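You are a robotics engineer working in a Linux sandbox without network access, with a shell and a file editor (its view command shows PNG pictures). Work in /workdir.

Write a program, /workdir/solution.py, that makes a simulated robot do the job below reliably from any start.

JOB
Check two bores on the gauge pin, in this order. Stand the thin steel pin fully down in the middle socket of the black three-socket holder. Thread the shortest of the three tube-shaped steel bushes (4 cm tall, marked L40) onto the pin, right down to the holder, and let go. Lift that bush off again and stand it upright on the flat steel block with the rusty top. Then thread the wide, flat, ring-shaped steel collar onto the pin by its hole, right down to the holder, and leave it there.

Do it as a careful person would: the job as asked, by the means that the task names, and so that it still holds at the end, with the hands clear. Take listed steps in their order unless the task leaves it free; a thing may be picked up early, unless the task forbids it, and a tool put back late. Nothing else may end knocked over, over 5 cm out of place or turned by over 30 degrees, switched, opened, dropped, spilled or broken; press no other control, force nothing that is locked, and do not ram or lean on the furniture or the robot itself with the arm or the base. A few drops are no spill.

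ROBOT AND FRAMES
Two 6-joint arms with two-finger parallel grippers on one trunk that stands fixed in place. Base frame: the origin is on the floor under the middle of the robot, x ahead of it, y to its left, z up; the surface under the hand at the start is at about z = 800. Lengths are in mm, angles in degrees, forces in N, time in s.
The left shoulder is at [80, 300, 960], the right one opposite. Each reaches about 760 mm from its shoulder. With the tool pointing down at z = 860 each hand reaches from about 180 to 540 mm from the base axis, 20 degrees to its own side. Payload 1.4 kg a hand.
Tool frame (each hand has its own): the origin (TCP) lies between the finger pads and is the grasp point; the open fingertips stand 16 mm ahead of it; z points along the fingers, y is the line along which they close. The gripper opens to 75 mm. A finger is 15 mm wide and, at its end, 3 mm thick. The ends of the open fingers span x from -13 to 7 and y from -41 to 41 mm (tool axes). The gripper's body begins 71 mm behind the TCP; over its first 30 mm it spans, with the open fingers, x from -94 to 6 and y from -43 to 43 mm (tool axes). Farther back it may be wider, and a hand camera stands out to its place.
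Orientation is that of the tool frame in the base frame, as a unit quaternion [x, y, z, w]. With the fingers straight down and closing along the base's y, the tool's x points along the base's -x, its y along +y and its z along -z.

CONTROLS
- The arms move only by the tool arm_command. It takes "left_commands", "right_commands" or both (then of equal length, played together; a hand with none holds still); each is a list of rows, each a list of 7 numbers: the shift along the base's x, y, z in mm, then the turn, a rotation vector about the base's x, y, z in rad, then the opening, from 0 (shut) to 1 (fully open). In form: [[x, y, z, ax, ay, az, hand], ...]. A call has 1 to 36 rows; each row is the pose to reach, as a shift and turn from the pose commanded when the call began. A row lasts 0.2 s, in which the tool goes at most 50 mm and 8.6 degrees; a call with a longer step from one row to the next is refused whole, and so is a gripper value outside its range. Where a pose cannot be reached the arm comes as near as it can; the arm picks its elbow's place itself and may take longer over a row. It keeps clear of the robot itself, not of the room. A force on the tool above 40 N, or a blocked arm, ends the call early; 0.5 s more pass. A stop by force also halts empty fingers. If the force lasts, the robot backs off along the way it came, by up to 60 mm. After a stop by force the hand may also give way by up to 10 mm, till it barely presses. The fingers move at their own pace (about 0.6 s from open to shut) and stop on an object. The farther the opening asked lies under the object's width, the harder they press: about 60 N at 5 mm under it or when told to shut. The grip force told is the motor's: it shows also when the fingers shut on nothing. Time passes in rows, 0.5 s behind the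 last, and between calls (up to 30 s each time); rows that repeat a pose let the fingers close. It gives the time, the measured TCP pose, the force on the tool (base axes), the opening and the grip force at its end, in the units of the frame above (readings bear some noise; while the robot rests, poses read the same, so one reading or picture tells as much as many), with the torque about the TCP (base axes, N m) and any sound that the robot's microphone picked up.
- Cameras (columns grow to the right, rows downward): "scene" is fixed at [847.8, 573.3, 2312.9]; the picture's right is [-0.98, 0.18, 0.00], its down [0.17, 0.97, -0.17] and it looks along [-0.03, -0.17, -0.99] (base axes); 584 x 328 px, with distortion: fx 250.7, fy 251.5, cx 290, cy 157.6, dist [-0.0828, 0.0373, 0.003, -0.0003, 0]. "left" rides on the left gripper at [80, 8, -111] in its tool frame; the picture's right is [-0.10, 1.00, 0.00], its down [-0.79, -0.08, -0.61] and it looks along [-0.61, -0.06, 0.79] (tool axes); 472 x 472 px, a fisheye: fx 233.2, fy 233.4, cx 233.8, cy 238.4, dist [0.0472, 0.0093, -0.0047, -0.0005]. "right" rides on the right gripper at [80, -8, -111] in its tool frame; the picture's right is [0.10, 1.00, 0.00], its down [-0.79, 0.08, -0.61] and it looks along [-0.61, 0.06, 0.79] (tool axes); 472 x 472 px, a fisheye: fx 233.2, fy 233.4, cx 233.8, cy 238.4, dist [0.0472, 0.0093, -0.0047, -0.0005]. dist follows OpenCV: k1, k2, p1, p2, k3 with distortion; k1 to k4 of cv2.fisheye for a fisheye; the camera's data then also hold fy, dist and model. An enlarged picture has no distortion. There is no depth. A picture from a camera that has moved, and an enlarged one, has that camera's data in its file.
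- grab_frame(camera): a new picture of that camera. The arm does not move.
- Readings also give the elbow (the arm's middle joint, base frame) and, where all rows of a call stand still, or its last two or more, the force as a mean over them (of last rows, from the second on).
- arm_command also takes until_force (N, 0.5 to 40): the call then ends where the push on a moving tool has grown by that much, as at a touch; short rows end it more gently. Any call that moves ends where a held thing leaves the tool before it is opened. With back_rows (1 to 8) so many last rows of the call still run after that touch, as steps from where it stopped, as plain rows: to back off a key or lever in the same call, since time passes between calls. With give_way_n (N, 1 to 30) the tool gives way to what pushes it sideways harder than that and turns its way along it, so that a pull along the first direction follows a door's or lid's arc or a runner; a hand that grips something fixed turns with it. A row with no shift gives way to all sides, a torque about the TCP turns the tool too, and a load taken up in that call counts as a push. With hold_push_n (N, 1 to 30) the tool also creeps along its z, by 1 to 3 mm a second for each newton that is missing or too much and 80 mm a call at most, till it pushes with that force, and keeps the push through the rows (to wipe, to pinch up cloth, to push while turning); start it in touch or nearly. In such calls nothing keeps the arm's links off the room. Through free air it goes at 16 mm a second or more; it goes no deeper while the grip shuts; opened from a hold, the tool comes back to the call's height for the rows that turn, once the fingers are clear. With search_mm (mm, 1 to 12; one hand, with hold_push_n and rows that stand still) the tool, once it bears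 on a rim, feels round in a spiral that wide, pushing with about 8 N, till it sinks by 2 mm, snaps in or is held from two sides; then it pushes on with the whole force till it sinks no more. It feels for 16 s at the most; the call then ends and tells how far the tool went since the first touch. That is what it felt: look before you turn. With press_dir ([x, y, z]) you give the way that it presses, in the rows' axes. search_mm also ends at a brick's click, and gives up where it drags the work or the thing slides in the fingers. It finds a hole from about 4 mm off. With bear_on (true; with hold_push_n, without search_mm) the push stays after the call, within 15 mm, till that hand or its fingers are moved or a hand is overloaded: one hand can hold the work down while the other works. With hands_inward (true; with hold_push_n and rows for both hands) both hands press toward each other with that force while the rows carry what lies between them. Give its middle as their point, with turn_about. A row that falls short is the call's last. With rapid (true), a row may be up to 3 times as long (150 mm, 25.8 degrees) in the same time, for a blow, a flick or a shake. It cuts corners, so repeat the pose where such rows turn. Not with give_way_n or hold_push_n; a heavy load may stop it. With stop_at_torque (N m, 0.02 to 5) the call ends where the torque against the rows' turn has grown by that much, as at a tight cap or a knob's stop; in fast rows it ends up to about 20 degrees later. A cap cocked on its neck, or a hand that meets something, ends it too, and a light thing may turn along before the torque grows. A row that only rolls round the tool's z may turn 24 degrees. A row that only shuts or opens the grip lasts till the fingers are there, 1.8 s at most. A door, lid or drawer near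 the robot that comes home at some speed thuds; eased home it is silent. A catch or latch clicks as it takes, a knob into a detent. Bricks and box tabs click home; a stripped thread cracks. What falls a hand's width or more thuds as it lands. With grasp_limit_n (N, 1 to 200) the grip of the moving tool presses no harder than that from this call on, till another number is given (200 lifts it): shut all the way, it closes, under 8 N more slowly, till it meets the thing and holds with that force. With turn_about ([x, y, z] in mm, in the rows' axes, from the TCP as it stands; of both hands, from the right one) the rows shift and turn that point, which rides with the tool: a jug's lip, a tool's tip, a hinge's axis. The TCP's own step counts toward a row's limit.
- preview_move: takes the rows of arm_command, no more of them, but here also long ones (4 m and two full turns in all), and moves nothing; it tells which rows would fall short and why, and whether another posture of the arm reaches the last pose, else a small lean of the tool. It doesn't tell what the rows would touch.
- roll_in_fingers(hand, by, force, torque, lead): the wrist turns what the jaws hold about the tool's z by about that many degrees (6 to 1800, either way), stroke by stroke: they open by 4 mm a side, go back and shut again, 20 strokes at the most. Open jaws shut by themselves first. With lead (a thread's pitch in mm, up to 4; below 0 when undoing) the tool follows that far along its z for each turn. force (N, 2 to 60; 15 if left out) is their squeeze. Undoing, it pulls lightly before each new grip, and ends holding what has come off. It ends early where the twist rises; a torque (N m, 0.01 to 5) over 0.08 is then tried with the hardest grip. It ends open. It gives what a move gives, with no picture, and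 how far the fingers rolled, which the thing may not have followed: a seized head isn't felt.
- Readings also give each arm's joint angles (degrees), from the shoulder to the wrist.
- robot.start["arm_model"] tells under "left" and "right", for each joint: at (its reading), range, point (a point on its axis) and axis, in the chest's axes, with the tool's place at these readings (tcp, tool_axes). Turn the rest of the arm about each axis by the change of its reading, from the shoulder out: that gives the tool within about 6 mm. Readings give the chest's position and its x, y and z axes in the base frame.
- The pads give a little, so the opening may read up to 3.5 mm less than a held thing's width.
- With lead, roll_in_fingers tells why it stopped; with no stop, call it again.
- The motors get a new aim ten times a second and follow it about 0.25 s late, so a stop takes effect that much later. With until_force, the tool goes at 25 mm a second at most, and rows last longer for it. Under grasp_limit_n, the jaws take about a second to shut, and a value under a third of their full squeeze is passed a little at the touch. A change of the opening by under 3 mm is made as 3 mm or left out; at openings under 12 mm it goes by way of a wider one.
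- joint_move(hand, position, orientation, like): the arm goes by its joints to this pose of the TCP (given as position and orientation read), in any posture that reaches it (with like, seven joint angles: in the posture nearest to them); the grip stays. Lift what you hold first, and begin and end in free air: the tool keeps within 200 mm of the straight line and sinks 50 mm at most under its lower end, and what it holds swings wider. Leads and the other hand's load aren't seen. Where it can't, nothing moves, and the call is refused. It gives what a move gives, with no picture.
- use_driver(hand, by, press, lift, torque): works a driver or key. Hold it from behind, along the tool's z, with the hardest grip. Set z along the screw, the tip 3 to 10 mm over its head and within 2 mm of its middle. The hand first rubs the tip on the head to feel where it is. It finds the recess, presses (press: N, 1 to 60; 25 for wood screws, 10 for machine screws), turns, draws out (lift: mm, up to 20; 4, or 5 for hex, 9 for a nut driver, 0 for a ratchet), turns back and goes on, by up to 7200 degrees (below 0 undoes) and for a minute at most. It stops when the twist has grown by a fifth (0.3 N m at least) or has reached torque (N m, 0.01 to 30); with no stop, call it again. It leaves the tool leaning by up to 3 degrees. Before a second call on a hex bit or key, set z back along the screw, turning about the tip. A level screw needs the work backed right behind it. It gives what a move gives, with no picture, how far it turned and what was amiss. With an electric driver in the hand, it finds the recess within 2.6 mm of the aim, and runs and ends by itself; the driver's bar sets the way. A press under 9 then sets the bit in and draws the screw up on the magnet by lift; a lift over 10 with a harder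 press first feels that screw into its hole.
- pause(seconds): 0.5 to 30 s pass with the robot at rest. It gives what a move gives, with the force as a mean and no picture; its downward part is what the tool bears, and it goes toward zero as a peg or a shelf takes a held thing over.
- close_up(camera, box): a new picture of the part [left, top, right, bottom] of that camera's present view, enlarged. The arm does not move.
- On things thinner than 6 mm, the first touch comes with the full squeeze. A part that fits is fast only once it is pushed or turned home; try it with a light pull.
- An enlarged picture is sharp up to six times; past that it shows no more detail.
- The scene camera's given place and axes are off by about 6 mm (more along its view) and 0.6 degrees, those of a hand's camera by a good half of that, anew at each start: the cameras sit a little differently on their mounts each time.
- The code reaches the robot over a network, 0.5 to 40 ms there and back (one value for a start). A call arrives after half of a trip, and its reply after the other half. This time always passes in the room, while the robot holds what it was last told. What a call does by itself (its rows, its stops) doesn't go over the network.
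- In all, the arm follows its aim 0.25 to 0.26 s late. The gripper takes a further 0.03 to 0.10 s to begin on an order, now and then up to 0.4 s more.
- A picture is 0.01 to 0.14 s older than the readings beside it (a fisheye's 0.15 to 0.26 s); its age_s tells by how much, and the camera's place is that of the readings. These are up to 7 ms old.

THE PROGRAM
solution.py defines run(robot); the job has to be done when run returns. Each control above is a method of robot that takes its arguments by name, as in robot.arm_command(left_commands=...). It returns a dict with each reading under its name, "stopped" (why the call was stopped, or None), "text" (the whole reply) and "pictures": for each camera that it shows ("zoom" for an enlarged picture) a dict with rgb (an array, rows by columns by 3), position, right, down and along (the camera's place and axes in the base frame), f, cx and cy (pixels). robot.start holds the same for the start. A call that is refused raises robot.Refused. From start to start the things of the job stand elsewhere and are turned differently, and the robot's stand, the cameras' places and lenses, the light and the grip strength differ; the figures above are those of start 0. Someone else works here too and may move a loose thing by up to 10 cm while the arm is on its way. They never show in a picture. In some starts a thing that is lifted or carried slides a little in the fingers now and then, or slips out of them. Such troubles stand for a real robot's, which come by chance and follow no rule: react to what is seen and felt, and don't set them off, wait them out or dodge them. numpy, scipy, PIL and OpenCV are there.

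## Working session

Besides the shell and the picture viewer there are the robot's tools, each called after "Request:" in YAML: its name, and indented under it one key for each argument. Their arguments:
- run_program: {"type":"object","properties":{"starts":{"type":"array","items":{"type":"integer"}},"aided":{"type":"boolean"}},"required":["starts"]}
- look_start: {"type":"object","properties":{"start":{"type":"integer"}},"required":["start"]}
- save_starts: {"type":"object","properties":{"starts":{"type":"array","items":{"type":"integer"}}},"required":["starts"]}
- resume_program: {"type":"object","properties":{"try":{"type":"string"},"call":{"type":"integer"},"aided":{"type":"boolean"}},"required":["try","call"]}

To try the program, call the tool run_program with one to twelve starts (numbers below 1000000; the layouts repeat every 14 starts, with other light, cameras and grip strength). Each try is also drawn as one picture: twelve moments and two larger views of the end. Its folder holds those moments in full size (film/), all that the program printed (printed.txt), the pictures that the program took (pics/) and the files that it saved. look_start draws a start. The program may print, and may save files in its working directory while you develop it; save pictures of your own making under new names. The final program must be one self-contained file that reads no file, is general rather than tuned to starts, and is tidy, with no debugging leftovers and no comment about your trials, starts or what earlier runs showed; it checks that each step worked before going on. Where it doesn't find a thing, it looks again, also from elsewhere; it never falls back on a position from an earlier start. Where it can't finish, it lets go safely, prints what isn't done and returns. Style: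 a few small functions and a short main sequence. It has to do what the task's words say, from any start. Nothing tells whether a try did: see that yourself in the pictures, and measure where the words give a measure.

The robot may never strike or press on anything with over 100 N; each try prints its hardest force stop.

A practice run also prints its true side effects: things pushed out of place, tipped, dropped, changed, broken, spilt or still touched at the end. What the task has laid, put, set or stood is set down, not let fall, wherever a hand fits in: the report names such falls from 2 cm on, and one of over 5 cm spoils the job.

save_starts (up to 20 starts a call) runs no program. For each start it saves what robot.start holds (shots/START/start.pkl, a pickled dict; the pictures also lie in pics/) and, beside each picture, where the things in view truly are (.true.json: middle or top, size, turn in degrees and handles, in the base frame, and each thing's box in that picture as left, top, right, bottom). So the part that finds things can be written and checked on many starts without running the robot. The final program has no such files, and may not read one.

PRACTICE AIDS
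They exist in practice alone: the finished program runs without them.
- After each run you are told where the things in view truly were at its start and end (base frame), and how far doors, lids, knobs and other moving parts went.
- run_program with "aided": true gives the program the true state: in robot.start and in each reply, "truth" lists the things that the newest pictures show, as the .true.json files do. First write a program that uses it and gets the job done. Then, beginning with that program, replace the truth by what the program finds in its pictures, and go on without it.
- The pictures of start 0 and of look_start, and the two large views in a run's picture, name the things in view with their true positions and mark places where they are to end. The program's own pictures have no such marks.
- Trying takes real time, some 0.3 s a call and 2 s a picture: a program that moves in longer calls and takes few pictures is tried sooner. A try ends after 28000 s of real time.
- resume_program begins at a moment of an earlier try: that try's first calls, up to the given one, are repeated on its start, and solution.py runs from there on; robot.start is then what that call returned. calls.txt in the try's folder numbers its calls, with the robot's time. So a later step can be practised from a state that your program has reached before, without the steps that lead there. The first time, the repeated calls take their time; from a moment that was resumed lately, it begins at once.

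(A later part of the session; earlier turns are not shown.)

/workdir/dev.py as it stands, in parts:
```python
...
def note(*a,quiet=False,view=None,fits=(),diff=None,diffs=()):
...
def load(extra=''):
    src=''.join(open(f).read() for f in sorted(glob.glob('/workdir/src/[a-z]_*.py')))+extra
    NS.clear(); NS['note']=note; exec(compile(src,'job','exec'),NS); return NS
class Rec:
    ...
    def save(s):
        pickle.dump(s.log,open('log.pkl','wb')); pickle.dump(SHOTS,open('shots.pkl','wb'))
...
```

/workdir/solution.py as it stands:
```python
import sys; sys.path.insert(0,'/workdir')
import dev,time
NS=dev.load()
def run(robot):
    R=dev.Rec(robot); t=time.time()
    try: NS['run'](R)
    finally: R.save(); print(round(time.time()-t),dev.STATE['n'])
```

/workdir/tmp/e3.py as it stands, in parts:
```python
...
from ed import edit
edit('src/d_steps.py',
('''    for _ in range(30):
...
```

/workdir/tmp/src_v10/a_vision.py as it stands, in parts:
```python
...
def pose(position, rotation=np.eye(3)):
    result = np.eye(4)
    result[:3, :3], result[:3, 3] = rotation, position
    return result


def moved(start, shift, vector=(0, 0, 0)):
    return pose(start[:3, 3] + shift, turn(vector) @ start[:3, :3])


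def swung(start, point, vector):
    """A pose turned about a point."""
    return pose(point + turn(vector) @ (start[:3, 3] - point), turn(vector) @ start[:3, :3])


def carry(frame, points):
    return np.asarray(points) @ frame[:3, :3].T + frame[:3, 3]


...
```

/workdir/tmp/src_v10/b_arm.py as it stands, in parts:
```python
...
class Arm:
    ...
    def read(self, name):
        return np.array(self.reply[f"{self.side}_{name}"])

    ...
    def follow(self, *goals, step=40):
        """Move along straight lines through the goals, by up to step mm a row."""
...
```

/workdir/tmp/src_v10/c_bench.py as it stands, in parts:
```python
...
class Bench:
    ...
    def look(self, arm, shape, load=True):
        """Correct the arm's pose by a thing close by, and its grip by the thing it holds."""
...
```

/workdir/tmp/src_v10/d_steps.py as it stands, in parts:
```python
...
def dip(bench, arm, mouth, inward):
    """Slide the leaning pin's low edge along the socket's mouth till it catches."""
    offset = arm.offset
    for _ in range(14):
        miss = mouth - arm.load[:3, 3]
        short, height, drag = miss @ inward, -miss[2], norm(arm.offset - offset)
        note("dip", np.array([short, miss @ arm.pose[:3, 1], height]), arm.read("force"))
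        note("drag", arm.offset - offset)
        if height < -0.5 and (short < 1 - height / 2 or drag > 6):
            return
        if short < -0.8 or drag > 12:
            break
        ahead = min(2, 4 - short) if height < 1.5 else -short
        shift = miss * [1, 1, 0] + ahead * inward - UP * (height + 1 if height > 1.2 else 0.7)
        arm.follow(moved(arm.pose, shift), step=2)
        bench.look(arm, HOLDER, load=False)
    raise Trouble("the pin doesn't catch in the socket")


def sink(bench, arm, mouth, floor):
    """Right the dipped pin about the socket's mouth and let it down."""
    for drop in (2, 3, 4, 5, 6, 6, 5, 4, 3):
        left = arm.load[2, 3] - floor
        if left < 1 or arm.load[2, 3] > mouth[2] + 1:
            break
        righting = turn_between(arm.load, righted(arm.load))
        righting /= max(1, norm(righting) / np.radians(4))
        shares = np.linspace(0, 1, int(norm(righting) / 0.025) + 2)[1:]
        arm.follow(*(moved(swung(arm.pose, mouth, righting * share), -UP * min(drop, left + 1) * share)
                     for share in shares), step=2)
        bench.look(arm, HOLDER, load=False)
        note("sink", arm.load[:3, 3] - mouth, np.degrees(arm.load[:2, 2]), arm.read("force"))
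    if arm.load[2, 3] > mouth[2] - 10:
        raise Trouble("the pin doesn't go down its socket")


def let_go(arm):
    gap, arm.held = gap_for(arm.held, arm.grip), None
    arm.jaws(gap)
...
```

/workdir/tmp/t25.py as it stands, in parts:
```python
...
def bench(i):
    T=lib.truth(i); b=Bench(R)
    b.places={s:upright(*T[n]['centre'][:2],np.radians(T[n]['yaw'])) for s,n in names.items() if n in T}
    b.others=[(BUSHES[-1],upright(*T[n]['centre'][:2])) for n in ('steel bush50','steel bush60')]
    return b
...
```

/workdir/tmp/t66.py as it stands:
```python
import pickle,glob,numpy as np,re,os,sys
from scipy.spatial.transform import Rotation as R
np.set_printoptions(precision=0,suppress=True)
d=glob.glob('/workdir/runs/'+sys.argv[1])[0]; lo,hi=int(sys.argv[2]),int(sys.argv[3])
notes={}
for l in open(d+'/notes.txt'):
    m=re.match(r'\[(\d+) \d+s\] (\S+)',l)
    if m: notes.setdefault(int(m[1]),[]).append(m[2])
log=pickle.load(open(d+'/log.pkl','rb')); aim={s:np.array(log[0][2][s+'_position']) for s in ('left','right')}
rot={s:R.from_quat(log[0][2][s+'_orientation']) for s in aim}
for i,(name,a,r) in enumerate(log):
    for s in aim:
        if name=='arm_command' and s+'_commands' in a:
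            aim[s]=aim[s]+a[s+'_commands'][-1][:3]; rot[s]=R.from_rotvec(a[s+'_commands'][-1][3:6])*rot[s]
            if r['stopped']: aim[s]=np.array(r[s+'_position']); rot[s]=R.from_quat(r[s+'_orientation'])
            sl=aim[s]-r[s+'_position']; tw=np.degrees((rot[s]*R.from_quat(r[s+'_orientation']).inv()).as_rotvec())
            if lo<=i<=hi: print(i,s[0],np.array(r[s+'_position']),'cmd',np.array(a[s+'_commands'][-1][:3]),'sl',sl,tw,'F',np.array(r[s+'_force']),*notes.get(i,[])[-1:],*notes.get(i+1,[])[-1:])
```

Request:
run_program:
  starts: [312,313,314,315,316,317,318,319,320,321,322,323]

```text
start 312: the program ran to its end; ended at 664 s after 410 calls; force stops 0; side effects: none; picture: runs/052_start312/film.png
truly, at the start (base frame, mm): gauge pin middle [390.0, 141.0, 830.0], turned 141.0 degrees; middle pin socket top [358.0, 20.0, 806.0], turned -90.0 degrees; steel bush middle [410.0, -190.0, 820.0], turned 115.0 degrees; front middle pallet nest top [1473.0, 865.0, 820.0], turned -90.0 degrees; flat steel block middle [540.0, 28.0, 817.0], turned 112.0 degrees; steel collar middle [362.0, -95.0, 811.0], turned 103.0 degrees; steel bush middle [543.0, -285.0, 830.0], turned -84.0 degrees; flanged stub middle [543.0, 190.0, 822.0], turned -90.0 degrees; steel bush middle [578.0, -205.0, 825.0], turned -92.0 degrees; field meter middle [578.0, -415.0, 821.0], turned -90.0 degrees; wire brush middle [668.0, -300.0, 820.0], turned -88.0 degrees; pin holder middle [358.0, 20.0, 815.0], turned -90.0 degrees; grease tin middle [668.0, -105.0, 817.0], turned -90.0 degrees; tare key middle [631.0, 8.0, 850.0], slid to -0.0 (shut 0.0, open 2.0); demagnetiser switch middle [789.0, -344.0, 836.0], turned to -22.0 degrees (shut -22.0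, open 22.0); height gauge middle [590.0, -670.0, 1047.0], turned -90.0 degrees
truly, at the end (base frame, mm): gauge pin middle [341.0, 21.0, 836.0], turned 124.0 degrees; middle pin socket top [341.0, 21.0, 806.0], turned -89.0 degrees; steel bush middle [542.0, 29.0, 855.0], turned 171.0 degrees; front middle pallet nest top [1473.0, 865.0, 820.0], turned -90.0 degrees; flat steel block middle [540.0, 28.0, 817.0], turned 112.0 degrees; steel collar middle [340.0, 22.0, 841.0], turned 82.0 degrees; field meter on key middle [527.0, -453.0, 841.0], slid to -0.0 (shut 0.0, open 2.0); steel bush middle [543.0, -285.0, 830.0], turned -84.0 degrees; field meter middle [578.0, -415.0, 821.0], turned -90.0 degrees; flanged stub middle [543.0, 190.0, 822.0], turned -90.0 degrees; steel bush middle [578.0, -205.0, 825.0], turned -92.0 degrees; pin holder middle [341.0, 21.0, 815.0], turned -89.0 degrees; gauge on button middle [531.0, -688.0, 1093.0], slid to -0.0 (shut 0.0, open 4.0)
truly, parts that move: tare key slides from 0 (shut) to 2 (open) mm: -0 at the start, -0 to -0 on the way, -0 at the end; demagnetiser switch turns from -22 (shut) to 22 (open) degrees: -22 at the start, -22 to -22 on the way, -22 at the end; field meter on key slides from 0 (shut) to 2 (open) mm: -0 at the start, -0 to -0 on the way, -0 at the end; gauge on button slides from 0 (shut) to 4 (open) mm: -0 at the start, -0 to -0 on the way, -0 at the end
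Trouble: the right arm was stopped: stopped in row 4 (right hand): the held thing left the tool; the commanded pose is now the measured one
Trouble: the left arm was stopped: stopped in row 14 (left hand): the held thing left the tool; the commanded pose is now the measured one
Done.
1593 410

start 313: the program ran to its end; ended at 372 s after 251 calls; force stops 0; side effects: none; picture: runs/052_start313/film.png
truly, at the start (base frame, mm): gauge pin middle [471.0, 229.0, 830.0], turned 108.0 degrees; middle pin socket top [380.0, 46.0, 806.0], turned -90.0 degrees; steel bush middle [456.0, -27.0, 820.0], turned 50.0 degrees; flat steel block middle [483.0, 77.0, 817.0], turned -44.0 degrees; steel collar middle [404.0, -105.0, 811.0], turned 5.0 degrees; steel bush middle [565.0, -259.0, 830.0], turned -84.0 degrees; flanged stub middle [565.0, 216.0, 822.0], turned -90.0 degrees; field meter middle [600.0, -389.0, 821.0], turned -90.0 degrees; steel bush middle [600.0, -179.0, 825.0], turned -92.0 degrees; pin holder middle [380.0, 46.0, 815.0], turned -90.0 degrees; wire brush middle [690.0, -274.0, 820.0], turned -88.0 degrees; demagnetiser switch middle [739.0, -394.0, 836.0], turned to -22.0 degrees (shut -22.0, open 22.0); tare key middle [653.0, 34.0, 850.0], slid to -0.0 (shut 0.0, open 2.0); grease tin middle [690.0, -79.0, 817.0], turned -90.0 degrees; parts scale middle [783.0, 106.0, 834.0], turned -90.0 degrees
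truly, at the end (base frame, mm): gauge pin middle [370.0, 52.0, 836.0], turned 79.0 degrees; middle pin socket top [371.0, 52.0, 806.0], turned -90.0 degrees; steel bush middle [482.0, 75.0, 855.0], turned 75.0 degrees; flat steel block middle [483.0, 77.0, 817.0], turned -44.0 degrees; steel collar middle [372.0, 51.0, 841.0], turned 53.0 degrees; steel bush middle [565.0, -259.0, 830.0], turned -84.0 degrees; field meter middle [600.0, -389.0, 821.0], turned -90.0 degrees; pin holder middle [371.0, 52.0, 815.0], turned -90.0 degrees; flanged stub middle [565.0, 216.0, 822.0], turned -90.0 degrees; gauge zero button middle [481.0, -702.0, 1093.0], slid to -0.0 (shut 0.0, open 4.0); gauge probe middle [515.0, -720.0, 1055.0], slid to 0.0 (shut 0.0, open 105.0); gauge on button middle [481.0, -738.0, 1093.0], slid to -0.0 (shut 0.0, open 4.0)
truly, parts that move: demagnetiser switch turns from -22 (shut) to 22 (open) degrees: -22 at the start, -22 to -22 on the way, -22 at the end; tare key slides from 0 (shut) to 2 (open) mm: -0 at the start, -0 to -0 on the way, -0 at the end; field meter on key slides from 0 (shut) to 2 (open) mm: -0 at the start, -0 to -0 on the way, -0 at the end; gauge zero button slides from 0 (shut) to 4 (open) mm: -0 at the start, -0 to -0 on the way, -0 at the end; gauge probe slides from 0 (shut) to 105 (open) mm: 0 at the start, 0 to 0 on the way, 0 at the end; gauge on button slides from 0 (shut) to 4 (open) mm: -0 at the start, -0 to -0 on the way, -0 at the end
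Done.
1181 251

start 314: the program ran to its end; ended at 372 s after 259 calls; force stops 0; side effects: none; picture: runs/052_start314/film.png
truly, at the start (base frame, mm): gauge pin middle [555.0, 208.0, 830.0], turned -8.0 degrees; middle pin socket top [430.0, 85.0, 806.0], turned -90.0 degrees; steel bush middle [597.0, -36.0, 820.0], turned 66.0 degrees; front middle pallet nest top [1473.0, 815.0, 820.0], turned -90.0 degrees; flat steel block middle [522.0, 128.0, 817.0], turned -23.0 degrees; steel collar middle [462.0, -99.0, 811.0], turned 79.0 degrees; field meter on key middle [599.0, -388.0, 841.0], slid to -0.0 (shut 0.0, open 2.0); pin holder middle [430.0, 85.0, 815.0], turned -90.0 degrees; steel bush middle [615.0, -220.0, 830.0], turned -84.0 degrees; flanged stub middle [615.0, 255.0, 822.0], turned -90.0 degrees; field meter middle [650.0, -350.0, 821.0], turned -90.0 degrees; steel bush middle [650.0, -140.0, 825.0], turned -92.0 degrees; wire brush middle [740.0, -235.0, 820.0], turned -88.0 degrees; tare key middle [703.0, 73.0, 850.0], slid to -0.0 (shut 0.0, open 2.0); demagnetiser switch middle [789.0, -394.0, 836.0], turned to -22.0 degrees (shut -22.0, open 22.0); grease tin middle [740.0, -40.0, 817.0], turned -90.0 degrees
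truly, at the end (base frame, mm): gauge pin middle [423.0, 89.0, 836.0], turned -27.0 degrees; middle pin socket top [424.0, 89.0, 806.0], turned -91.0 degrees; steel bush middle [524.0, 125.0, 855.0], turned 77.0 degrees; front middle pallet nest top [1473.0, 815.0, 820.0], turned -90.0 degrees; flat steel block middle [522.0, 128.0, 817.0], turned -23.0 degrees; steel collar middle [426.0, 88.0, 841.0], turned 128.0 degrees; field meter on key middle [599.0, -388.0, 841.0], slid to -0.0 (shut 0.0, open 2.0); pin holder middle [424.0, 89.0, 815.0], turned -91.0 degrees; flanged stub middle [615.0, 255.0, 822.0], turned -90.0 degrees; steel bush middle [615.0, -220.0, 830.0], turned -84.0 degrees; field meter middle [650.0, -350.0, 821.0], turned -90.0 degrees; gauge zero button middle [531.0, -702.0, 1093.0], slid to -0.0 (shut 0.0, open 4.0)
truly, parts that move: field meter on key slides from 0 (shut) to 2 (open) mm: -0 at the start, -0 to -0 on the way, -0 at the end; tare key slides from 0 (shut) to 2 (open) mm: -0 at the start, -0 to -0 on the way, -0 at the end; demagnetiser switch turns from -22 (shut) to 22 (open) degrees: -22 at the start, -22 to -22 on the way, -22 at the end; gauge zero button slides from 0 (shut) to 4 (open) mm: -0 at the start, -0 to -0 on the way, -0 at the end
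Done.
1120 259

start 315: the program ran to its end; ended at 475 s after 336 calls; force stops 1, the hardest at 40 N; side effects: none; picture: runs/052_start315/film.png
truly, at the start (base frame, mm): gauge pin middle [555.0, 142.0, 830.0], turned 12.0 degrees; middle pin socket top [430.0, 45.0, 806.0], turned -90.0 degrees; steel bush middle [584.0, -115.0, 820.0], turned -169.0 degrees; front middle pallet nest top [1473.0, 865.0, 820.0], turned -90.0 degrees; flat steel block middle [562.0, -17.0, 817.0], turned 91.0 degrees; steel collar middle [403.0, -188.0, 811.0], turned 89.0 degrees; steel bush middle [615.0, -260.0, 830.0], turned -84.0 degrees; field meter on key middle [599.0, -428.0, 841.0], slid to -0.0 (shut 0.0, open 2.0); flanged stub middle [615.0, 215.0, 822.0], turned -90.0 degrees; pin holder middle [430.0, 45.0, 815.0], turned -90.0 degrees; field meter middle [650.0, -390.0, 821.0], turned -90.0 degrees; steel bush middle [650.0, -180.0, 825.0], turned -92.0 degrees; wire brush middle [740.0, -275.0, 820.0], turned -88.0 degrees; demagnetiser switch middle [789.0, -344.0, 836.0], turned to -22.0 degrees (shut -22.0, open 22.0); tare key middle [703.0, 33.0, 850.0], slid to -0.0 (shut 0.0, open 2.0); grease tin middle [740.0, -80.0, 817.0], turned -90.0 degrees
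truly, at the end (base frame, mm): gauge pin middle [423.0, 49.0, 836.0], turned -21.0 degrees; middle pin socket top [423.0, 50.0, 806.0], turned -89.0 degrees; steel bush middle [562.0, -17.0, 855.0], turned -167.0 degrees; front middle pallet nest top [1473.0, 865.0, 820.0], turned -90.0 degrees; flat steel block middle [562.0, -17.0, 817.0], turned 91.0 degrees; steel collar middle [424.0, 51.0, 841.0], turned 157.0 degrees; field meter on key middle [599.0, -428.0, 841.0], slid to -0.0 (shut 0.0, open 2.0); pin holder middle [423.0, 50.0, 815.0], turned -89.0 degrees; steel bush middle [615.0, -260.0, 830.0], turned -84.0 degrees; gauge on button middle [531.0, -688.0, 1093.0], slid to -0.0 (shut 0.0, open 4.0); gauge probe middle [565.0, -670.0, 1055.0], slid to 0.0 (shut 0.0, open 105.0); field meter middle [650.0, -390.0, 821.0], turned -90.0 degrees; flanged stub middle [615.0, 215.0, 822.0], turned -90.0 degrees
truly, parts that move: field meter on key slides from 0 (shut) to 2 (open) mm: -0 at the start, -0 to -0 on the way, -0 at the end; demagnetiser switch turns from -22 (shut) to 22 (open) degrees: -22 at the start, -22 to -22 on the way, -22 at the end; tare key slides from 0 (shut) to 2 (open) mm: -0 at the start, -0 to -0 on the way, -0 at the end; gauge probe slides from 0 (shut) to 105 (open) mm: 0 at the start, 0 to 0 on the way, 0 at the end; gauge on button slides from 0 (shut) to 4 (open) mm: -0 at the start, -0 to -0 on the way, -0 at the end
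Trouble: the left arm was stopped: stopped in row 1 (left hand): the force on the tool passed its limit at 40 N (the readings are from after the stop); the commanded pose is now the measured one
Done.
1310 336

start 316: the program ran to its end; ended at 370 s after 263 calls; force stops 0; side effects: none; picture: runs/052_start316/film.png
truly, at the start (base frame, mm): gauge pin middle [557.0, 298.0, 830.0], turned 126.0 degrees; middle pin socket top [480.0, 122.0, 806.0], turned -90.0 degrees; steel bush middle [551.0, 18.0, 820.0], turned -105.0 degrees; front middle pallet nest top [1523.0, 865.0, 820.0], turned -90.0 degrees; flat steel block middle [621.0, 142.0, 817.0], turned -100.0 degrees; steel collar middle [444.0, -54.0, 811.0], turned 82.0 degrees; pin holder middle [480.0, 122.0, 815.0], turned -90.0 degrees; field meter on key middle [649.0, -351.0, 841.0], slid to -0.0 (shut 0.0, open 2.0); flanged stub middle [665.0, 292.0, 822.0], turned -90.0 degrees; steel bush middle [665.0, -183.0, 830.0], turned -84.0 degrees; field meter middle [700.0, -313.0, 821.0], turned -90.0 degrees; steel bush middle [700.0, -103.0, 825.0], turned -92.0 degrees; wire brush middle [790.0, -198.0, 820.0], turned -88.0 degrees; tare key middle [753.0, 110.0, 850.0], slid to -0.0 (shut 0.0, open 2.0); demagnetiser switch middle [839.0, -344.0, 836.0], turned to -22.0 degrees (shut -22.0, open 22.0)
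truly, at the end (base frame, mm): gauge pin middle [466.0, 129.0, 836.0], turned 103.0 degrees; middle pin socket top [467.0, 129.0, 806.0], turned -89.0 degrees; steel bush middle [622.0, 142.0, 855.0], turned -110.0 degrees; front middle pallet nest top [1523.0, 865.0, 820.0], turned -90.0 degrees; flat steel block middle [621.0, 142.0, 817.0], turned -100.0 degrees; steel collar middle [468.0, 128.0, 841.0], turned 44.0 degrees; pin holder middle [467.0, 129.0, 815.0], turned -89.0 degrees; field meter on key middle [649.0, -351.0, 841.0], slid to -0.0 (shut 0.0, open 2.0)
truly, parts that move: field meter on key slides from 0 (shut) to 2 (open) mm: -0 at the start, -0 to -0 on the way, -0 at the end; tare key slides from 0 (shut) to 2 (open) mm: -0 at the start, -0 to -0 on the way, -0 at the end; demagnetiser switch turns from -22 (shut) to 22 (open) degrees: -22 at the start, -22 to -22 on the way, -22 at the end
Done.
1082 263

start 317: the program ran to its end; ended at 368 s after 246 calls; force stops 0; side effects: none; picture: runs/052_start317/film.png
truly, at the start (base frame, mm): gauge pin middle [453.0, 156.0, 830.0], turned -3.0 degrees; middle pin socket top [419.0, 70.0, 806.0], turned -90.0 degrees; steel bush middle [516.0, -88.0, 820.0], turned 50.0 degrees; front middle pallet nest top [1523.0, 915.0, 820.0], turned -90.0 degrees; flat steel block middle [569.0, 71.0, 817.0], turned 85.0 degrees; steel collar middle [429.0, -204.0, 811.0], turned -91.0 degrees; field meter on key middle [588.0, -403.0, 841.0], slid to -0.0 (shut 0.0, open 2.0); steel bush middle [604.0, -235.0, 830.0], turned -84.0 degrees; flanged stub middle [604.0, 240.0, 822.0], turned -90.0 degrees; pin holder middle [419.0, 70.0, 815.0], turned -90.0 degrees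; field meter middle [639.0, -365.0, 821.0], turned -90.0 degrees; steel bush middle [639.0, -155.0, 825.0], turned -92.0 degrees; wire brush middle [729.0, -250.0, 820.0], turned -88.0 degrees; tare key middle [692.0, 58.0, 850.0], slid to -0.0 (shut 0.0, open 2.0); height gauge middle [640.0, -620.0, 1047.0], turned -90.0 degrees; grease tin middle [729.0, -55.0, 817.0], turned -90.0 degrees
truly, at the end (base frame, mm): gauge pin middle [403.0, 80.0, 836.0], turned -44.0 degrees; middle pin socket top [404.0, 80.0, 806.0], turned -89.0 degrees; steel bush middle [569.0, 70.0, 855.0], turned 80.0 degrees; front middle pallet nest top [1523.0, 915.0, 820.0], turned -90.0 degrees; flat steel block middle [569.0, 71.0, 817.0], turned 85.0 degrees; steel collar middle [404.0, 79.0, 841.0], turned -27.0 degrees; field meter on key middle [588.0, -403.0, 841.0], slid to -0.0 (shut 0.0, open 2.0); pin holder middle [404.0, 80.0, 815.0], turned -89.0 degrees; steel bush middle [604.0, -235.0, 830.0], turned -84.0 degrees; flanged stub middle [604.0, 240.0, 822.0], turned -90.0 degrees; field meter middle [639.0, -365.0, 821.0], turned -90.0 degrees
truly, parts that move: field meter on key slides from 0 (shut) to 2 (open) mm: -0 at the start, -0 to -0 on the way, -0 at the end; tare key slides from 0 (shut) to 2 (open) mm: -0 at the start, -0 to -0 on the way, -0 at the end; gauge probe slides from 0 (shut) to 105 (open) mm: 0 at the start, 0 to 0 on the way, 0 at the end; demagnetiser switch turns from -22 (shut) to 22 (open) degrees: -22 at the start, -22 to -22 on the way, -22 at the end
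Done.
1161 246

start 318: the program ran to its end; ended at 483 s after 306 calls; force stops 0; side effects: none; picture: runs/052_start318/film.png
truly, at the start (base frame, mm): gauge pin middle [487.0, 126.0, 830.0], turned 157.0 degrees; middle pin socket top [379.0, 20.0, 806.0], turned -90.0 degrees; steel bush middle [439.0, -8.0, 820.0], turned -91.0 degrees; front middle pallet nest top [1473.0, 865.0, 820.0], turned -90.0 degrees; flat steel block middle [542.0, -79.0, 817.0], turned -135.0 degrees; steel collar middle [402.0, -191.0, 811.0], turned 159.0 degrees; steel bush middle [564.0, -285.0, 830.0], turned -84.0 degrees; flanged stub middle [564.0, 190.0, 822.0], turned -90.0 degrees; steel bush middle [599.0, -205.0, 825.0], turned -92.0 degrees; field meter middle [599.0, -415.0, 821.0], turned -90.0 degrees; pin holder middle [379.0, 20.0, 815.0], turned -90.0 degrees; wire brush middle [689.0, -300.0, 820.0], turned -88.0 degrees; grease tin middle [689.0, -105.0, 817.0], turned -90.0 degrees; tare key middle [652.0, 8.0, 850.0], slid to -0.0 (shut 0.0, open 2.0); demagnetiser switch middle [789.0, -344.0, 836.0], turned to -22.0 degrees (shut -22.0, open 22.0); height gauge middle [590.0, -670.0, 1047.0], turned -90.0 degrees
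truly, at the end (base frame, mm): gauge pin middle [367.0, 28.0, 836.0], turned -157.0 degrees; middle pin socket top [367.0, 28.0, 806.0], turned -89.0 degrees; steel bush middle [544.0, -82.0, 855.0], turned -125.0 degrees; front middle pallet nest top [1473.0, 865.0, 820.0], turned -90.0 degrees; flat steel block middle [542.0, -79.0, 817.0], turned -135.0 degrees; steel collar middle [366.0, 29.0, 841.0], turned -133.0 degrees; steel bush middle [564.0, -285.0, 830.0], turned -84.0 degrees; field meter middle [599.0, -415.0, 821.0], turned -90.0 degrees; pin holder middle [367.0, 28.0, 815.0], turned -89.0 degrees; flanged stub middle [564.0, 190.0, 822.0], turned -90.0 degrees; steel bush middle [599.0, -205.0, 825.0], turned -92.0 degrees
truly, parts that move: tare key slides from 0 (shut) to 2 (open) mm: -0 at the start, -0 to -0 on the way, -0 at the end; demagnetiser switch turns from -22 (shut) to 22 (open) degrees: -22 at the start, -22 to -22 on the way, -22 at the end; field meter on key slides from 0 (shut) to 2 (open) mm: -0 at the start, -0 to -0 on the way, -0 at the end
Trouble: the left arm was stopped: stopped in row 7 (left hand): the held thing left the tool; the commanded pose is now the measured one
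Done.
1275 306

start 319: the program ran to its end; ended at 379 s after 245 calls; force stops 0; side effects: none; picture: runs/052_start319/film.png
truly, at the start (base frame, mm): gauge pin middle [448.0, 149.0, 830.0], turned -108.0 degrees; middle pin socket top [430.0, -34.0, 806.0], turned -90.0 degrees; steel bush middle [489.0, -189.0, 820.0], turned -4.0 degrees; front middle pallet nest top [1473.0, 865.0, 820.0], turned -90.0 degrees; flat steel block middle [543.0, -38.0, 817.0], turned 44.0 degrees; steel collar middle [376.0, -192.0, 811.0], turned -73.0 degrees; steel bush middle [615.0, -339.0, 830.0], turned -84.0 degrees; steel bush middle [650.0, -259.0, 825.0], turned -92.0 degrees; pin holder middle [430.0, -34.0, 815.0], turned -90.0 degrees; flanged stub middle [615.0, 136.0, 822.0], turned -90.0 degrees; field meter on key middle [599.0, -507.0, 841.0], slid to -0.0 (shut 0.0, open 2.0); field meter middle [650.0, -469.0, 821.0], turned -90.0 degrees; wire brush middle [740.0, -354.0, 820.0], turned -88.0 degrees; grease tin middle [740.0, -159.0, 817.0], turned -90.0 degrees; demagnetiser switch middle [789.0, -344.0, 836.0], turned to -22.0 degrees (shut -22.0, open 22.0); tare key middle [703.0, -46.0, 850.0], slid to -0.0 (shut 0.0, open 2.0)
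truly, at the end (base frame, mm): gauge pin middle [419.0, -25.0, 836.0], turned -129.0 degrees; middle pin socket top [419.0, -25.0, 806.0], turned -89.0 degrees; steel bush middle [546.0, -38.0, 855.0], turned 12.0 degrees; front middle pallet nest top [1473.0, 865.0, 820.0], turned -90.0 degrees; flat steel block middle [543.0, -38.0, 817.0], turned 43.0 degrees; steel collar middle [420.0, -25.0, 841.0], turned -15.0 degrees; steel bush middle [615.0, -339.0, 830.0], turned -84.0 degrees; gauge on button middle [531.0, -688.0, 1093.0], slid to -0.0 (shut 0.0, open 4.0); gauge probe middle [565.0, -670.0, 1055.0], slid to 0.0 (shut 0.0, open 105.0)
truly, parts that move: field meter on key slides from 0 (shut) to 2 (open) mm: -0 at the start, -0 to -0 on the way, -0 at the end; demagnetiser switch turns from -22 (shut) to 22 (open) degrees: -22 at the start, -22 to -22 on the way, -22 at the end; tare key slides from 0 (shut) to 2 (open) mm: -0 at the start, -0 to -0 on the way, -0 at the end; gauge probe slides from 0 (shut) to 105 (open) mm: 0 at the start, 0 to 0 on the way, 0 at the end; gauge on button slides from 0 (shut) to 4 (open) mm: -0 at the start, -0 to -0 on the way, -0 at the end
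Done.
1189 245

start 320: the program ran to its end; ended at 420 s after 272 calls; force stops 0; side effects: none; picture: runs/052_start320/film.png
truly, at the start (base frame, mm): gauge pin middle [489.0, 211.0, 830.0], turned 60.0 degrees; middle pin socket top [426.0, 70.0, 806.0], turned -90.0 degrees; steel bush middle [522.0, -75.0, 820.0], turned 162.0 degrees; front middle pallet nest top [1523.0, 915.0, 820.0], turned -90.0 degrees; flat steel block middle [528.0, 111.0, 817.0], turned -104.0 degrees; steel collar middle [404.0, -151.0, 811.0], turned -111.0 degrees; field meter on key middle [595.0, -403.0, 841.0], slid to -0.0 (shut 0.0, open 2.0); steel bush middle [611.0, -235.0, 830.0], turned -84.0 degrees; flanged stub middle [611.0, 240.0, 822.0], turned -90.0 degrees; pin holder middle [426.0, 70.0, 815.0], turned -90.0 degrees; field meter middle [646.0, -365.0, 821.0], turned -90.0 degrees; steel bush middle [646.0, -155.0, 825.0], turned -92.0 degrees; wire brush middle [736.0, -250.0, 820.0], turned -88.0 degrees; tare key middle [699.0, 58.0, 850.0], slid to -0.0 (shut 0.0, open 2.0); height gauge middle [640.0, -620.0, 1047.0], turned -90.0 degrees; grease tin middle [736.0, -55.0, 817.0], turned -90.0 degrees
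truly, at the end (base frame, mm): gauge pin middle [413.0, 76.0, 836.0], turned 49.0 degrees; middle pin socket top [414.0, 76.0, 806.0], turned -89.0 degrees; steel bush middle [529.0, 110.0, 855.0], turned -166.0 degrees; front middle pallet nest top [1523.0, 915.0, 820.0], turned -90.0 degrees; flat steel block middle [528.0, 111.0, 817.0], turned -104.0 degrees; steel collar middle [414.0, 77.0, 841.0], turned -68.0 degrees; field meter on key middle [595.0, -403.0, 841.0], slid to -0.0 (shut 0.0, open 2.0); pin holder middle [414.0, 76.0, 815.0], turned -89.0 degrees; steel bush middle [611.0, -235.0, 830.0], turned -84.0 degrees; field meter middle [646.0, -365.0, 821.0], turned -90.0 degrees; flanged stub middle [611.0, 240.0, 822.0], turned -90.0 degrees
truly, parts that move: field meter on key slides from 0 (shut) to 2 (open) mm: -0 at the start, -0 to -0 on the way, -0 at the end; tare key slides from 0 (shut) to 2 (open) mm: -0 at the start, -0 to -0 on the way, -0 at the end; gauge probe slides from 0 (shut) to 105 (open) mm: 0 at the start, 0 to 0 on the way, 0 at the end; demagnetiser switch turns from -22 (shut) to 22 (open) degrees: -22 at the start, -22 to -22 on the way, -22 at the end
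Trouble: lost sight of the collar
Done.
1207 272

start 321: the program ran to its end; ended at 365 s after 245 calls; force stops 0; side effects: none; picture: runs/052_start321/film.png
truly, at the start (base frame, mm): gauge pin middle [495.0, 127.0, 830.0], turned -130.0 degrees; middle pin socket top [430.0, 73.0, 806.0], turned -90.0 degrees; steel bush middle [497.0, -87.0, 820.0], turned -17.0 degrees; front middle pallet nest top [1473.0, 865.0, 820.0], turned -90.0 degrees; flat steel block middle [607.0, -7.0, 817.0], turned 132.0 degrees; steel collar middle [469.0, -168.0, 811.0], turned -24.0 degrees; flanged stub middle [615.0, 243.0, 822.0], turned -90.0 degrees; steel bush middle [615.0, -232.0, 830.0], turned -84.0 degrees; pin holder middle [430.0, 73.0, 815.0], turned -90.0 degrees; field meter middle [650.0, -362.0, 821.0], turned -90.0 degrees; steel bush middle [650.0, -152.0, 825.0], turned -92.0 degrees; wire brush middle [740.0, -247.0, 820.0], turned -88.0 degrees; tare key middle [703.0, 61.0, 850.0], slid to -0.0 (shut 0.0, open 2.0); demagnetiser switch middle [789.0, -344.0, 836.0], turned to -22.0 degrees (shut -22.0, open 22.0); height gauge middle [590.0, -670.0, 1047.0], turned -90.0 degrees; grease tin middle [740.0, -52.0, 817.0], turned -90.0 degrees
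truly, at the end (base frame, mm): gauge pin middle [414.0, 76.0, 836.0], turned -138.0 degrees; middle pin socket top [414.0, 77.0, 806.0], turned -92.0 degrees; steel bush middle [609.0, -7.0, 855.0], turned -25.0 degrees; front middle pallet nest top [1473.0, 865.0, 820.0], turned -90.0 degrees; flat steel block middle [607.0, -7.0, 817.0], turned 132.0 degrees; steel collar middle [415.0, 75.0, 841.0], turned 35.0 degrees; pin holder middle [414.0, 77.0, 815.0], turned -92.0 degrees; flanged stub middle [615.0, 243.0, 822.0], turned -90.0 degrees; steel bush middle [615.0, -232.0, 830.0], turned -84.0 degrees; gauge probe middle [565.0, -670.0, 1055.0], slid to 0.0 (shut 0.0, open 105.0); field meter middle [650.0, -362.0, 821.0], turned -90.0 degrees
truly, parts that move: tare key slides from 0 (shut) to 2 (open) mm: -0 at the start, -0 to -0 on the way, -0 at the end; demagnetiser switch turns from -22 (shut) to 22 (open) degrees: -22 at the start, -22 to -22 on the way, -22 at the end; gauge probe slides from 0 (shut) to 105 (open) mm: 0 at the start, 0 to 0 on the way, 0 at the end; field meter on key slides from 0 (shut) to 2 (open) mm: -0 at the start, -0 to -0 on the way, -0 at the end
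Done.
1136 245

start 322: the program ran to its end; ended at 568 s after 350 calls; force stops 0; side effects: none; picture: runs/052_start322/film.png
truly, at the start (base frame, mm): gauge pin middle [478.0, 142.0, 830.0], turned 94.0 degrees; middle pin socket top [430.0, 118.0, 806.0], turned -90.0 degrees; steel bush middle [485.0, 2.0, 820.0], turned -141.0 degrees; front middle pallet nest top [1473.0, 865.0, 820.0], turned -90.0 degrees; flat steel block middle [573.0, 157.0, 817.0], turned 96.0 degrees; steel collar middle [339.0, -143.0, 811.0], turned 75.0 degrees; pin holder middle [430.0, 118.0, 815.0], turned -90.0 degrees; field meter on key middle [599.0, -355.0, 841.0], slid to -0.0 (shut 0.0, open 2.0); flanged stub middle [615.0, 288.0, 822.0], turned -90.0 degrees; steel bush middle [615.0, -187.0, 830.0], turned -84.0 degrees; field meter middle [650.0, -317.0, 821.0], turned -90.0 degrees; steel bush middle [650.0, -107.0, 825.0], turned -92.0 degrees; wire brush middle [740.0, -202.0, 820.0], turned -88.0 degrees; tare key middle [703.0, 106.0, 850.0], slid to -0.0 (shut 0.0, open 2.0); demagnetiser switch middle [789.0, -344.0, 836.0], turned to -22.0 degrees (shut -22.0, open 22.0); height gauge middle [590.0, -670.0, 1047.0], turned -90.0 degrees
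truly, at the end (base frame, mm): gauge pin middle [411.0, 126.0, 836.0], turned 80.0 degrees; middle pin socket top [412.0, 126.0, 806.0], turned -90.0 degrees; steel bush middle [573.0, 156.0, 855.0], turned -91.0 degrees; front middle pallet nest top [1473.0, 865.0, 820.0], turned -90.0 degrees; flat steel block middle [573.0, 157.0, 817.0], turned 96.0 degrees; steel collar middle [412.0, 126.0, 841.0], turned 60.0 degrees; pin holder middle [412.0, 126.0, 815.0], turned -90.0 degrees; field meter on key middle [599.0, -355.0, 841.0], slid to -0.0 (shut 0.0, open 2.0); flanged stub middle [615.0, 288.0, 822.0], turned -90.0 degrees; gauge on button middle [531.0, -688.0, 1093.0], slid to -0.0 (shut 0.0, open 4.0); gauge probe middle [565.0, -670.0, 1055.0], slid to 0.0 (shut 0.0, open 105.0)
truly, parts that move: field meter on key slides from 0 (shut) to 2 (open) mm: -0 at the start, -0 to -0 on the way, -0 at the end; tare key slides from 0 (shut) to 2 (open) mm: -0 at the start, -0 to -0 on the way, -0 at the end; demagnetiser switch turns from -22 (shut) to 22 (open) degrees: -22 at the start, -22 to -22 on the way, -22 at the end; gauge probe slides from 0 (shut) to 105 (open) mm: 0 at the start, 0 to 0 on the way, 0 at the end; gauge on button slides from 0 (shut) to 4 (open) mm: -0 at the start, -0 to -0 on the way, -0 at the end
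Trouble: lost sight of the bush L40
Trouble: the left arm was stopped: stopped in row 6 (left hand): the held thing left the tool; the commanded pose is now the measured one
Trouble: the left arm was stopped: stopped in row 9 (left hand): the held thing left the tool; the commanded pose is now the measured one
Done.
1548 350

start 323: the program ran to its end; ended at 441 s after 295 calls; force stops 0; side effects: none; picture: runs/052_start323/film.png
truly, at the start (base frame, mm): gauge pin middle [526.0, 228.0, 830.0], turned 148.0 degrees; middle pin socket top [380.0, 128.0, 806.0], turned -90.0 degrees; steel bush middle [458.0, -21.0, 820.0], turned -90.0 degrees; front middle pallet nest top [1423.0, 865.0, 820.0], turned -90.0 degrees; flat steel block middle [545.0, 38.0, 817.0], turned 102.0 degrees; steel collar middle [430.0, -97.0, 811.0], turned -124.0 degrees; field meter on key middle [549.0, -345.0, 841.0], slid to -0.0 (shut 0.0, open 2.0); flanged stub middle [565.0, 298.0, 822.0], turned -90.0 degrees; pin holder middle [380.0, 128.0, 815.0], turned -90.0 degrees; field meter middle [600.0, -307.0, 821.0], turned -90.0 degrees; steel bush middle [565.0, -177.0, 830.0], turned -84.0 degrees; steel bush middle [600.0, -97.0, 825.0], turned -92.0 degrees; wire brush middle [690.0, -192.0, 820.0], turned -88.0 degrees; tare key middle [653.0, 116.0, 850.0], slid to -0.0 (shut 0.0, open 2.0); demagnetiser switch middle [739.0, -344.0, 836.0], turned to -22.0 degrees (shut -22.0, open 22.0); height gauge middle [540.0, -670.0, 1047.0], turned -90.0 degrees
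truly, at the end (base frame, mm): gauge pin middle [365.0, 122.0, 836.0], turned 130.0 degrees; middle pin socket top [365.0, 122.0, 806.0], turned -90.0 degrees; steel bush middle [547.0, 40.0, 855.0], turned -97.0 degrees; front middle pallet nest top [1423.0, 865.0, 820.0], turned -90.0 degrees; flat steel block middle [545.0, 38.0, 817.0], turned 102.0 degrees; steel collar middle [364.0, 120.0, 841.0], turned -69.0 degrees; pin holder middle [365.0, 122.0, 815.0], turned -90.0 degrees; field meter on key middle [549.0, -345.0, 841.0], slid to -0.0 (shut 0.0, open 2.0); flanged stub middle [565.0, 298.0, 822.0], turned -90.0 degrees; gauge zero button middle [481.0, -652.0, 1093.0], slid to -0.0 (shut 0.0, open 4.0); gauge probe middle [515.0, -670.0, 1055.0], slid to 0.0 (shut 0.0, open 105.0); gauge on button middle [481.0, -688.0, 1093.0], slid to -0.0 (shut 0.0, open 4.0); field meter middle [600.0, -307.0, 821.0], turned -90.0 degrees; height gauge middle [540.0, -670.0, 1047.0], turned -90.0 degrees; steel bush middle [565.0, -177.0, 830.0], turned -84.0 degrees; gauge lever middle [460.0, -724.0, 1157.0], turned to 0.0 degrees (shut 0.0, open 70.0)
truly, parts that move: field meter on key slides from 0 (shut) to 2 (open) mm: -0 at the start, -0 to -0 on the way, -0 at the end; tare key slides from 0 (shut) to 2 (open) mm: -0 at the start, -0 to -0 on the way, -0 at the end; demagnetiser switch turns from -22 (shut) to 22 (open) degrees: -22 at the start, -22 to -22 on the way, -22 at the end; gauge zero button slides from 0 (shut) to 4 (open) mm: -0 at the start, -0 to -0 on the way, -0 at the end; gauge probe slides from 0 (shut) to 105 (open) mm: 0 at the start, 0 to 0 on the way, 0 at the end; gauge on button slides from 0 (shut) to 4 (open) mm: -0 at the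 start, -0 to -0 on the way, -0 at the end; gauge lever turns from 0 (shut) to 70 (open) degrees: 0 at the start, 0 to 0 on the way, 0 at the end
Trouble: the right arm was stopped: stopped in row 4 (right hand): the held thing left the tool; the commanded pose is now the measured one
Done.
1271 295
```

```bash
cd /workdir && cp tmp/final_051.py solution.py; grep -B22 -A8 TROUBLE runs/052_start315/notes.txt | grep -v -E "\] (total|drag)" | cut -c1-150; n=$(grep TROUBLE runs/052_start315/notes.txt | sed -E 's/\[([0-9]+).*/\1/'); python tmp/t66.py '052_start315' $((n-14)) $((n+4))
```

```text
[63 85s] look [0.75] d[-1.9  2.1  0.1] r[ 0.  -0.1 -0. ]
[63 85s] dip [ 2.03  0.47 -3.03] [ 3.  -3.2  0.1]
[65 87s] look [0.75] d[-4.3  2.8 -0.3] r[ 0.1 -0.   0.2]
[65 87s] sink [ 0.93 -1.79 -3.8 ] [-3.97  5.62] [-2.5  2.7  0.3]
[67 88s] look [0.77] d[-0.2  0.1  0.1] r[ 0.2  0.1 -0.2]
[67 88s] sink [ 0.87 -1.68 -5.92] [-1.68  2.4 ] [-3.2  1.4  0. ]
[69 90s] look [0.77] d[-0.5  0.5  0.3] r[-0.1  0.1  0. ]
[69 90s] sink [  0.83  -1.58 -11.96] [-0.07 -0.38] [-3.6  2.4 -0.1]
[71 92s] look [0.78] d[ 0.8  0.8 -0.2] r[-0.1 -0.1  0.1]
[71 92s] sink [  0.79  -1.61 -12.7 ] [-0.01 -0.45] [-2.   1.4  1.4]
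[73 94s] look [0.77] d[ 1.8 -0.9 -0.4] r[-0.   0.2  0.2]
[73 94s] sink [  0.84  -1.64 -13.5 ] [-0.36 -0.11] [-0.2  0.6  5.2]
[75 96s] look [0.77] d[ 1.  -0.8 -0.2] r[ 0.1 -0.1  0.1]
[75 96s] sink [  0.9   -1.68 -13.67] [-0.63  0.1 ] [-0.6  0.   6.2]
[77 98s] look [0.77] d[ 2.6 -1.5 -0.6] r[-0.  -0.1  0.3]
[77 98s] sink [  1.15  -1.98 -13.84] [-0.93  0.64] [-3.6  1.7  7.6]
[79 100s] look [0.77] d[ 5.  -3.2  0.2] r[0.  0.1 0.2]
[79 100s] sink [  1.22  -2.14 -14.08] [-0.97  0.88] [-3.4  2.6  7.2]
[81 101s] look [0.76] d[ 1.9 -1.8 -0.4] r[0.1 0.1 0.1]
[81 101s] sink [  1.18  -2.13 -14.48] [-0.57  0.57] [-3.3  1.3  8.3]
[83 104s] TROUBLE the left arm was stopped: stopped in row 1 (left hand): the force on the tool passed its limit at 40 N (the readings are from after 
[98 117s] survey {'holder': [429.0, 23.0], 'block': [549.0, -39.0], 'collar': [390.0, -211.0], 'bush L40': [572.0, -140.0], "stub's flange": [605.0, 1
[98 117s] plan pin left 3.40 pitch 20.00 [429.  23. 806.] False
[101 139s] spot holder 0.85 d[11.4 18.5 -0.1] r[ 0.4 -0.1  0. ]
[106 146s] look [0.63] d[2.  0.9 0.1] r[-0.1 -0.6 -0.8]
[109 149s] look [0.58] d[-0.5 -1.  -0.7] r[ 0.3  0.5 -1.1]
[109 149s] grasp error [0.43 0.31 1.1 ]
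[110 152s] width 15.7
[111 153s] rise [-0.2  0.2  0.2]
70 l [425.  51. 870.] cmd [ 0.  0. -5.] sl [ 1.  1. -6.] [1. 0. 0.] F [-2.  1.  1.] sink
72 l [427.  50. 868.] cmd [ 0.  0. -6.] sl [ -1.   2. -10.] [0. 0. 0.] F [-0.  1.  5.] sink
74 l [428.  50. 868.] cmd [ 0.  0. -6.] sl [ -1.   3. -16.] [1. 1. 0.] F [-1.  0.  6.] sink
76 l [430.  48. 867.] cmd [ 0. -0. -5.] sl [ -3.   4. -20.] [1. 2. 0.] F [-4.  2.  8.] sink
78 l [435.  45. 867.] cmd [ 1. -0. -4.] sl [ -8.   7. -24.] [2. 3. 0.] F [-3.  3.  7.] sink
80 l [438.  43. 866.] cmd [ 1. -1. -3.] sl [ -9.   8. -26.] [3. 3. 0.] F [-3.  1.  8.] sink
82 l [438.  43. 866.] cmd [ 0.  0. -5.] sl [ -9.   8. -31.] [3. 4. 0.] F [-2.  2. 10.] TROUBLE
83 l [434.  45. 848.] cmd [0. 0. 0.] sl [0. 0. 0.] [0. 0. 0.] F [-1.  0. -1.] TROUBLE
85 l [432.  47. 903.] cmd [ 0.  0. 64.] sl [ 3. -2.  9.] [-1. -1.  0.] F [-2.  1. -3.]
```

```bash
cd /workdir && cat > tmp/t89.py <<'E'
import glob,re,numpy as np
num=lambda s:[*map(float,re.findall(r'-?\d+\.?\d*',s))]
rows=[]
for f in sorted(glob.glob('runs/0[345]*/notes.txt')):
    if f<'runs/033': continue
    cur=[];z0=None
    for l in open(f):
        m=re.match(r'\[(\d+) \d+s\] (\S+) (.*)',l)
        if not m or m[2] in('total','wider','look','drag'): continue
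        if m[2]=='dip': z0=num(m[3])[2]; continue
        if m[2]=='sink': cur.append(num(m[3])); continue
        if cur:
            c=np.array(cur); z=np.r_[z0,c[:,2]]; cmd=np.minimum((2,3,4,5,6,6,5,4,3)[:len(c)],z[:-1]+25)
            vain=np.cumsum(cmd)+(z[1:]-z0)
            rows.append((vain.max(),f.split('/')[1],len(c),c[-1,2],np.hypot(*c[-1,:2]),vain.round().astype(int).tolist(),c[:,2].round().astype(int).tolist(),m[2])); cur=[]
print(len(rows),np.percentile([r[0] for r in rows],[50,80,90,95]).round(1),'offset',np.percentile([r[4] for r in rows],[10,50,80,95]).round(1))
for r in sorted(rows,reverse=True)[:16]: print(r[1],'off %.1f'%r[4],'vain',r[5],'z',r[6],r[7])
E
python tmp/t89.py
```

```text
74 [1.7 4.3 5.4 7.3] offset [0.2 0.5 0.7 2. ]
040_start99 off 3.8 vain [1, 1, 1, 3, 9, 15, 20, 24, 27] z [-4, -7, -11, -14, -14, -14, -14, -14, -14] overdrive
052_start315 off 2.4 vain [1, 2, 0, 4, 10, 15, 20, 24, 27] z [-4, -6, -12, -13, -14, -14, -14, -14, -14] TROUBLE
044_start115 off 1.8 vain [1, 0, 0, 3, 3, 6, 10, 12, 13] z [-4, -7, -11, -14, -20, -22, -22, -22, -24] seat
044_start125 off 0.8 vain [2, 3, 4, 6, 7, 7, 8] z [-3, -4, -7, -10, -15, -21, -24] seat
044_start126 off 0.4 vain [2, 4, 3, 7, 3, 4] z [-4, -5, -10, -11, -21, -24] seat
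051_start305 off 0.4 vain [7] z [2] TROUBLE
041_start112 off 0.6 vain [0, 1, 1, 4, 3, 6, 7] z [-4, -6, -10, -12, -19, -22, -24] seat
041_start119 off 0.7 vain [1, 2, 1, 3, 4, 5] z [-3, -6, -11, -14, -18, -23] seat
051_start307 off 0.9 vain [0, 0, 1, 4, 4, 5] z [-5, -8, -11, -13, -19, -24] seat
034_start67 off 0.4 vain [1, 1, 2, 4, 5, 5] z [-4, -7, -10, -13, -18, -25] seat
033_start77 off 0.4 vain [1, 1, 0, 2, 1, 3, 5] z [-4, -7, -12, -14, -22, -23, -23] seat
039_start28 off 0.3 vain [1, -1, 1, 4, 4, 5] z [-4, -8, -11, -12, -19, -24] seat
051_start301 off 0.6 vain [1, 1, 0, 3, 4, 5] z [-4, -7, -11, -14, -19, -24] seat
052_start319 off 0.2 vain [1, -1, -1, 2, 4, 5] z [-4, -9, -12, -15, -19, -24] seat
051_start304 off 0.6 vain [0, -1, 0, 3, 4, 5] z [-5, -9, -12, -14, -19, -24] seat
039_start26 off 0.2 vain [1, 0, 0, 4, 3, 4] z [-4, -8, -12, -13, -20, -24] seat
```

```bash
cd /workdir && cat > tmp/e4.py <<'E'
import sys; sys.path.insert(0,'/workdir')
from ed import edit
s=open('src/d_steps.py').read()
i=s.index('def sink('); j=s.index('        bench.look(arm, HOLDER, load=False)\n        note("sink"')
s=s[:i]+'''def sink(bench, arm, mouth, floor):
    """Right the dipped pin about the socket's mouth and let it down.

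    If it jams, its lean is misjudged; then its top is brought over the mouth instead.
    """
    aim, jammed = arm.load[2, 3], False
    for drop in (2, 3, 4, 5, 6, 6, 5, 4, 3):
        left, behind = arm.load[2, 3] - floor, arm.load[2, 3] - aim
        if left < 1 or arm.load[2, 3] > mouth[2] + 1:
            break
        drop, jammed = min(drop, left + 1, 12 - behind), jammed or behind > 7
        aim -= drop
        axis = carry(arm.load, UP * PIN.height) - mouth if jammed else arm.load[:3, 2]
        righting = np.cross(axis, UP) / norm(axis)
        righting /= max(1, norm(righting) / np.radians(4))
        shares = np.linspace(0, 1, int(norm(righting) / 0.025) + 2)[1:]
        arm.follow(*(moved(swung(arm.pose, mouth, righting * share), -UP * drop * share)
                     for share in shares), step=2)
'''+s[j:]
open('src/d_steps.py','w').write(s)
E
python tmp/e4.py; cat > tmp/wrapper_dip.py <<'E'
import sys; sys.path.insert(0,'/workdir')
import dev,time
NS=dev.load('''
real_sink=sink
def sink(bench, arm, mouth, floor):
    arm.grip = inv(arm.pose) @ swung(arm.load, carry(arm.load, 48 * UP), -arm.pose[:3, 1] * np.radians(3))
    real_sink(bench, arm, mouth, floor)
STEPS=STEPS[:1]
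''')
def run(robot):
    R=dev.Rec(robot); t=time.time()
    try: NS['run'](R)
    finally: R.save(); print(round(time.time()-t),dev.STATE['n'])
E
cp tmp/wrapper_dip.py solution.py
```

```text
(no output)
```

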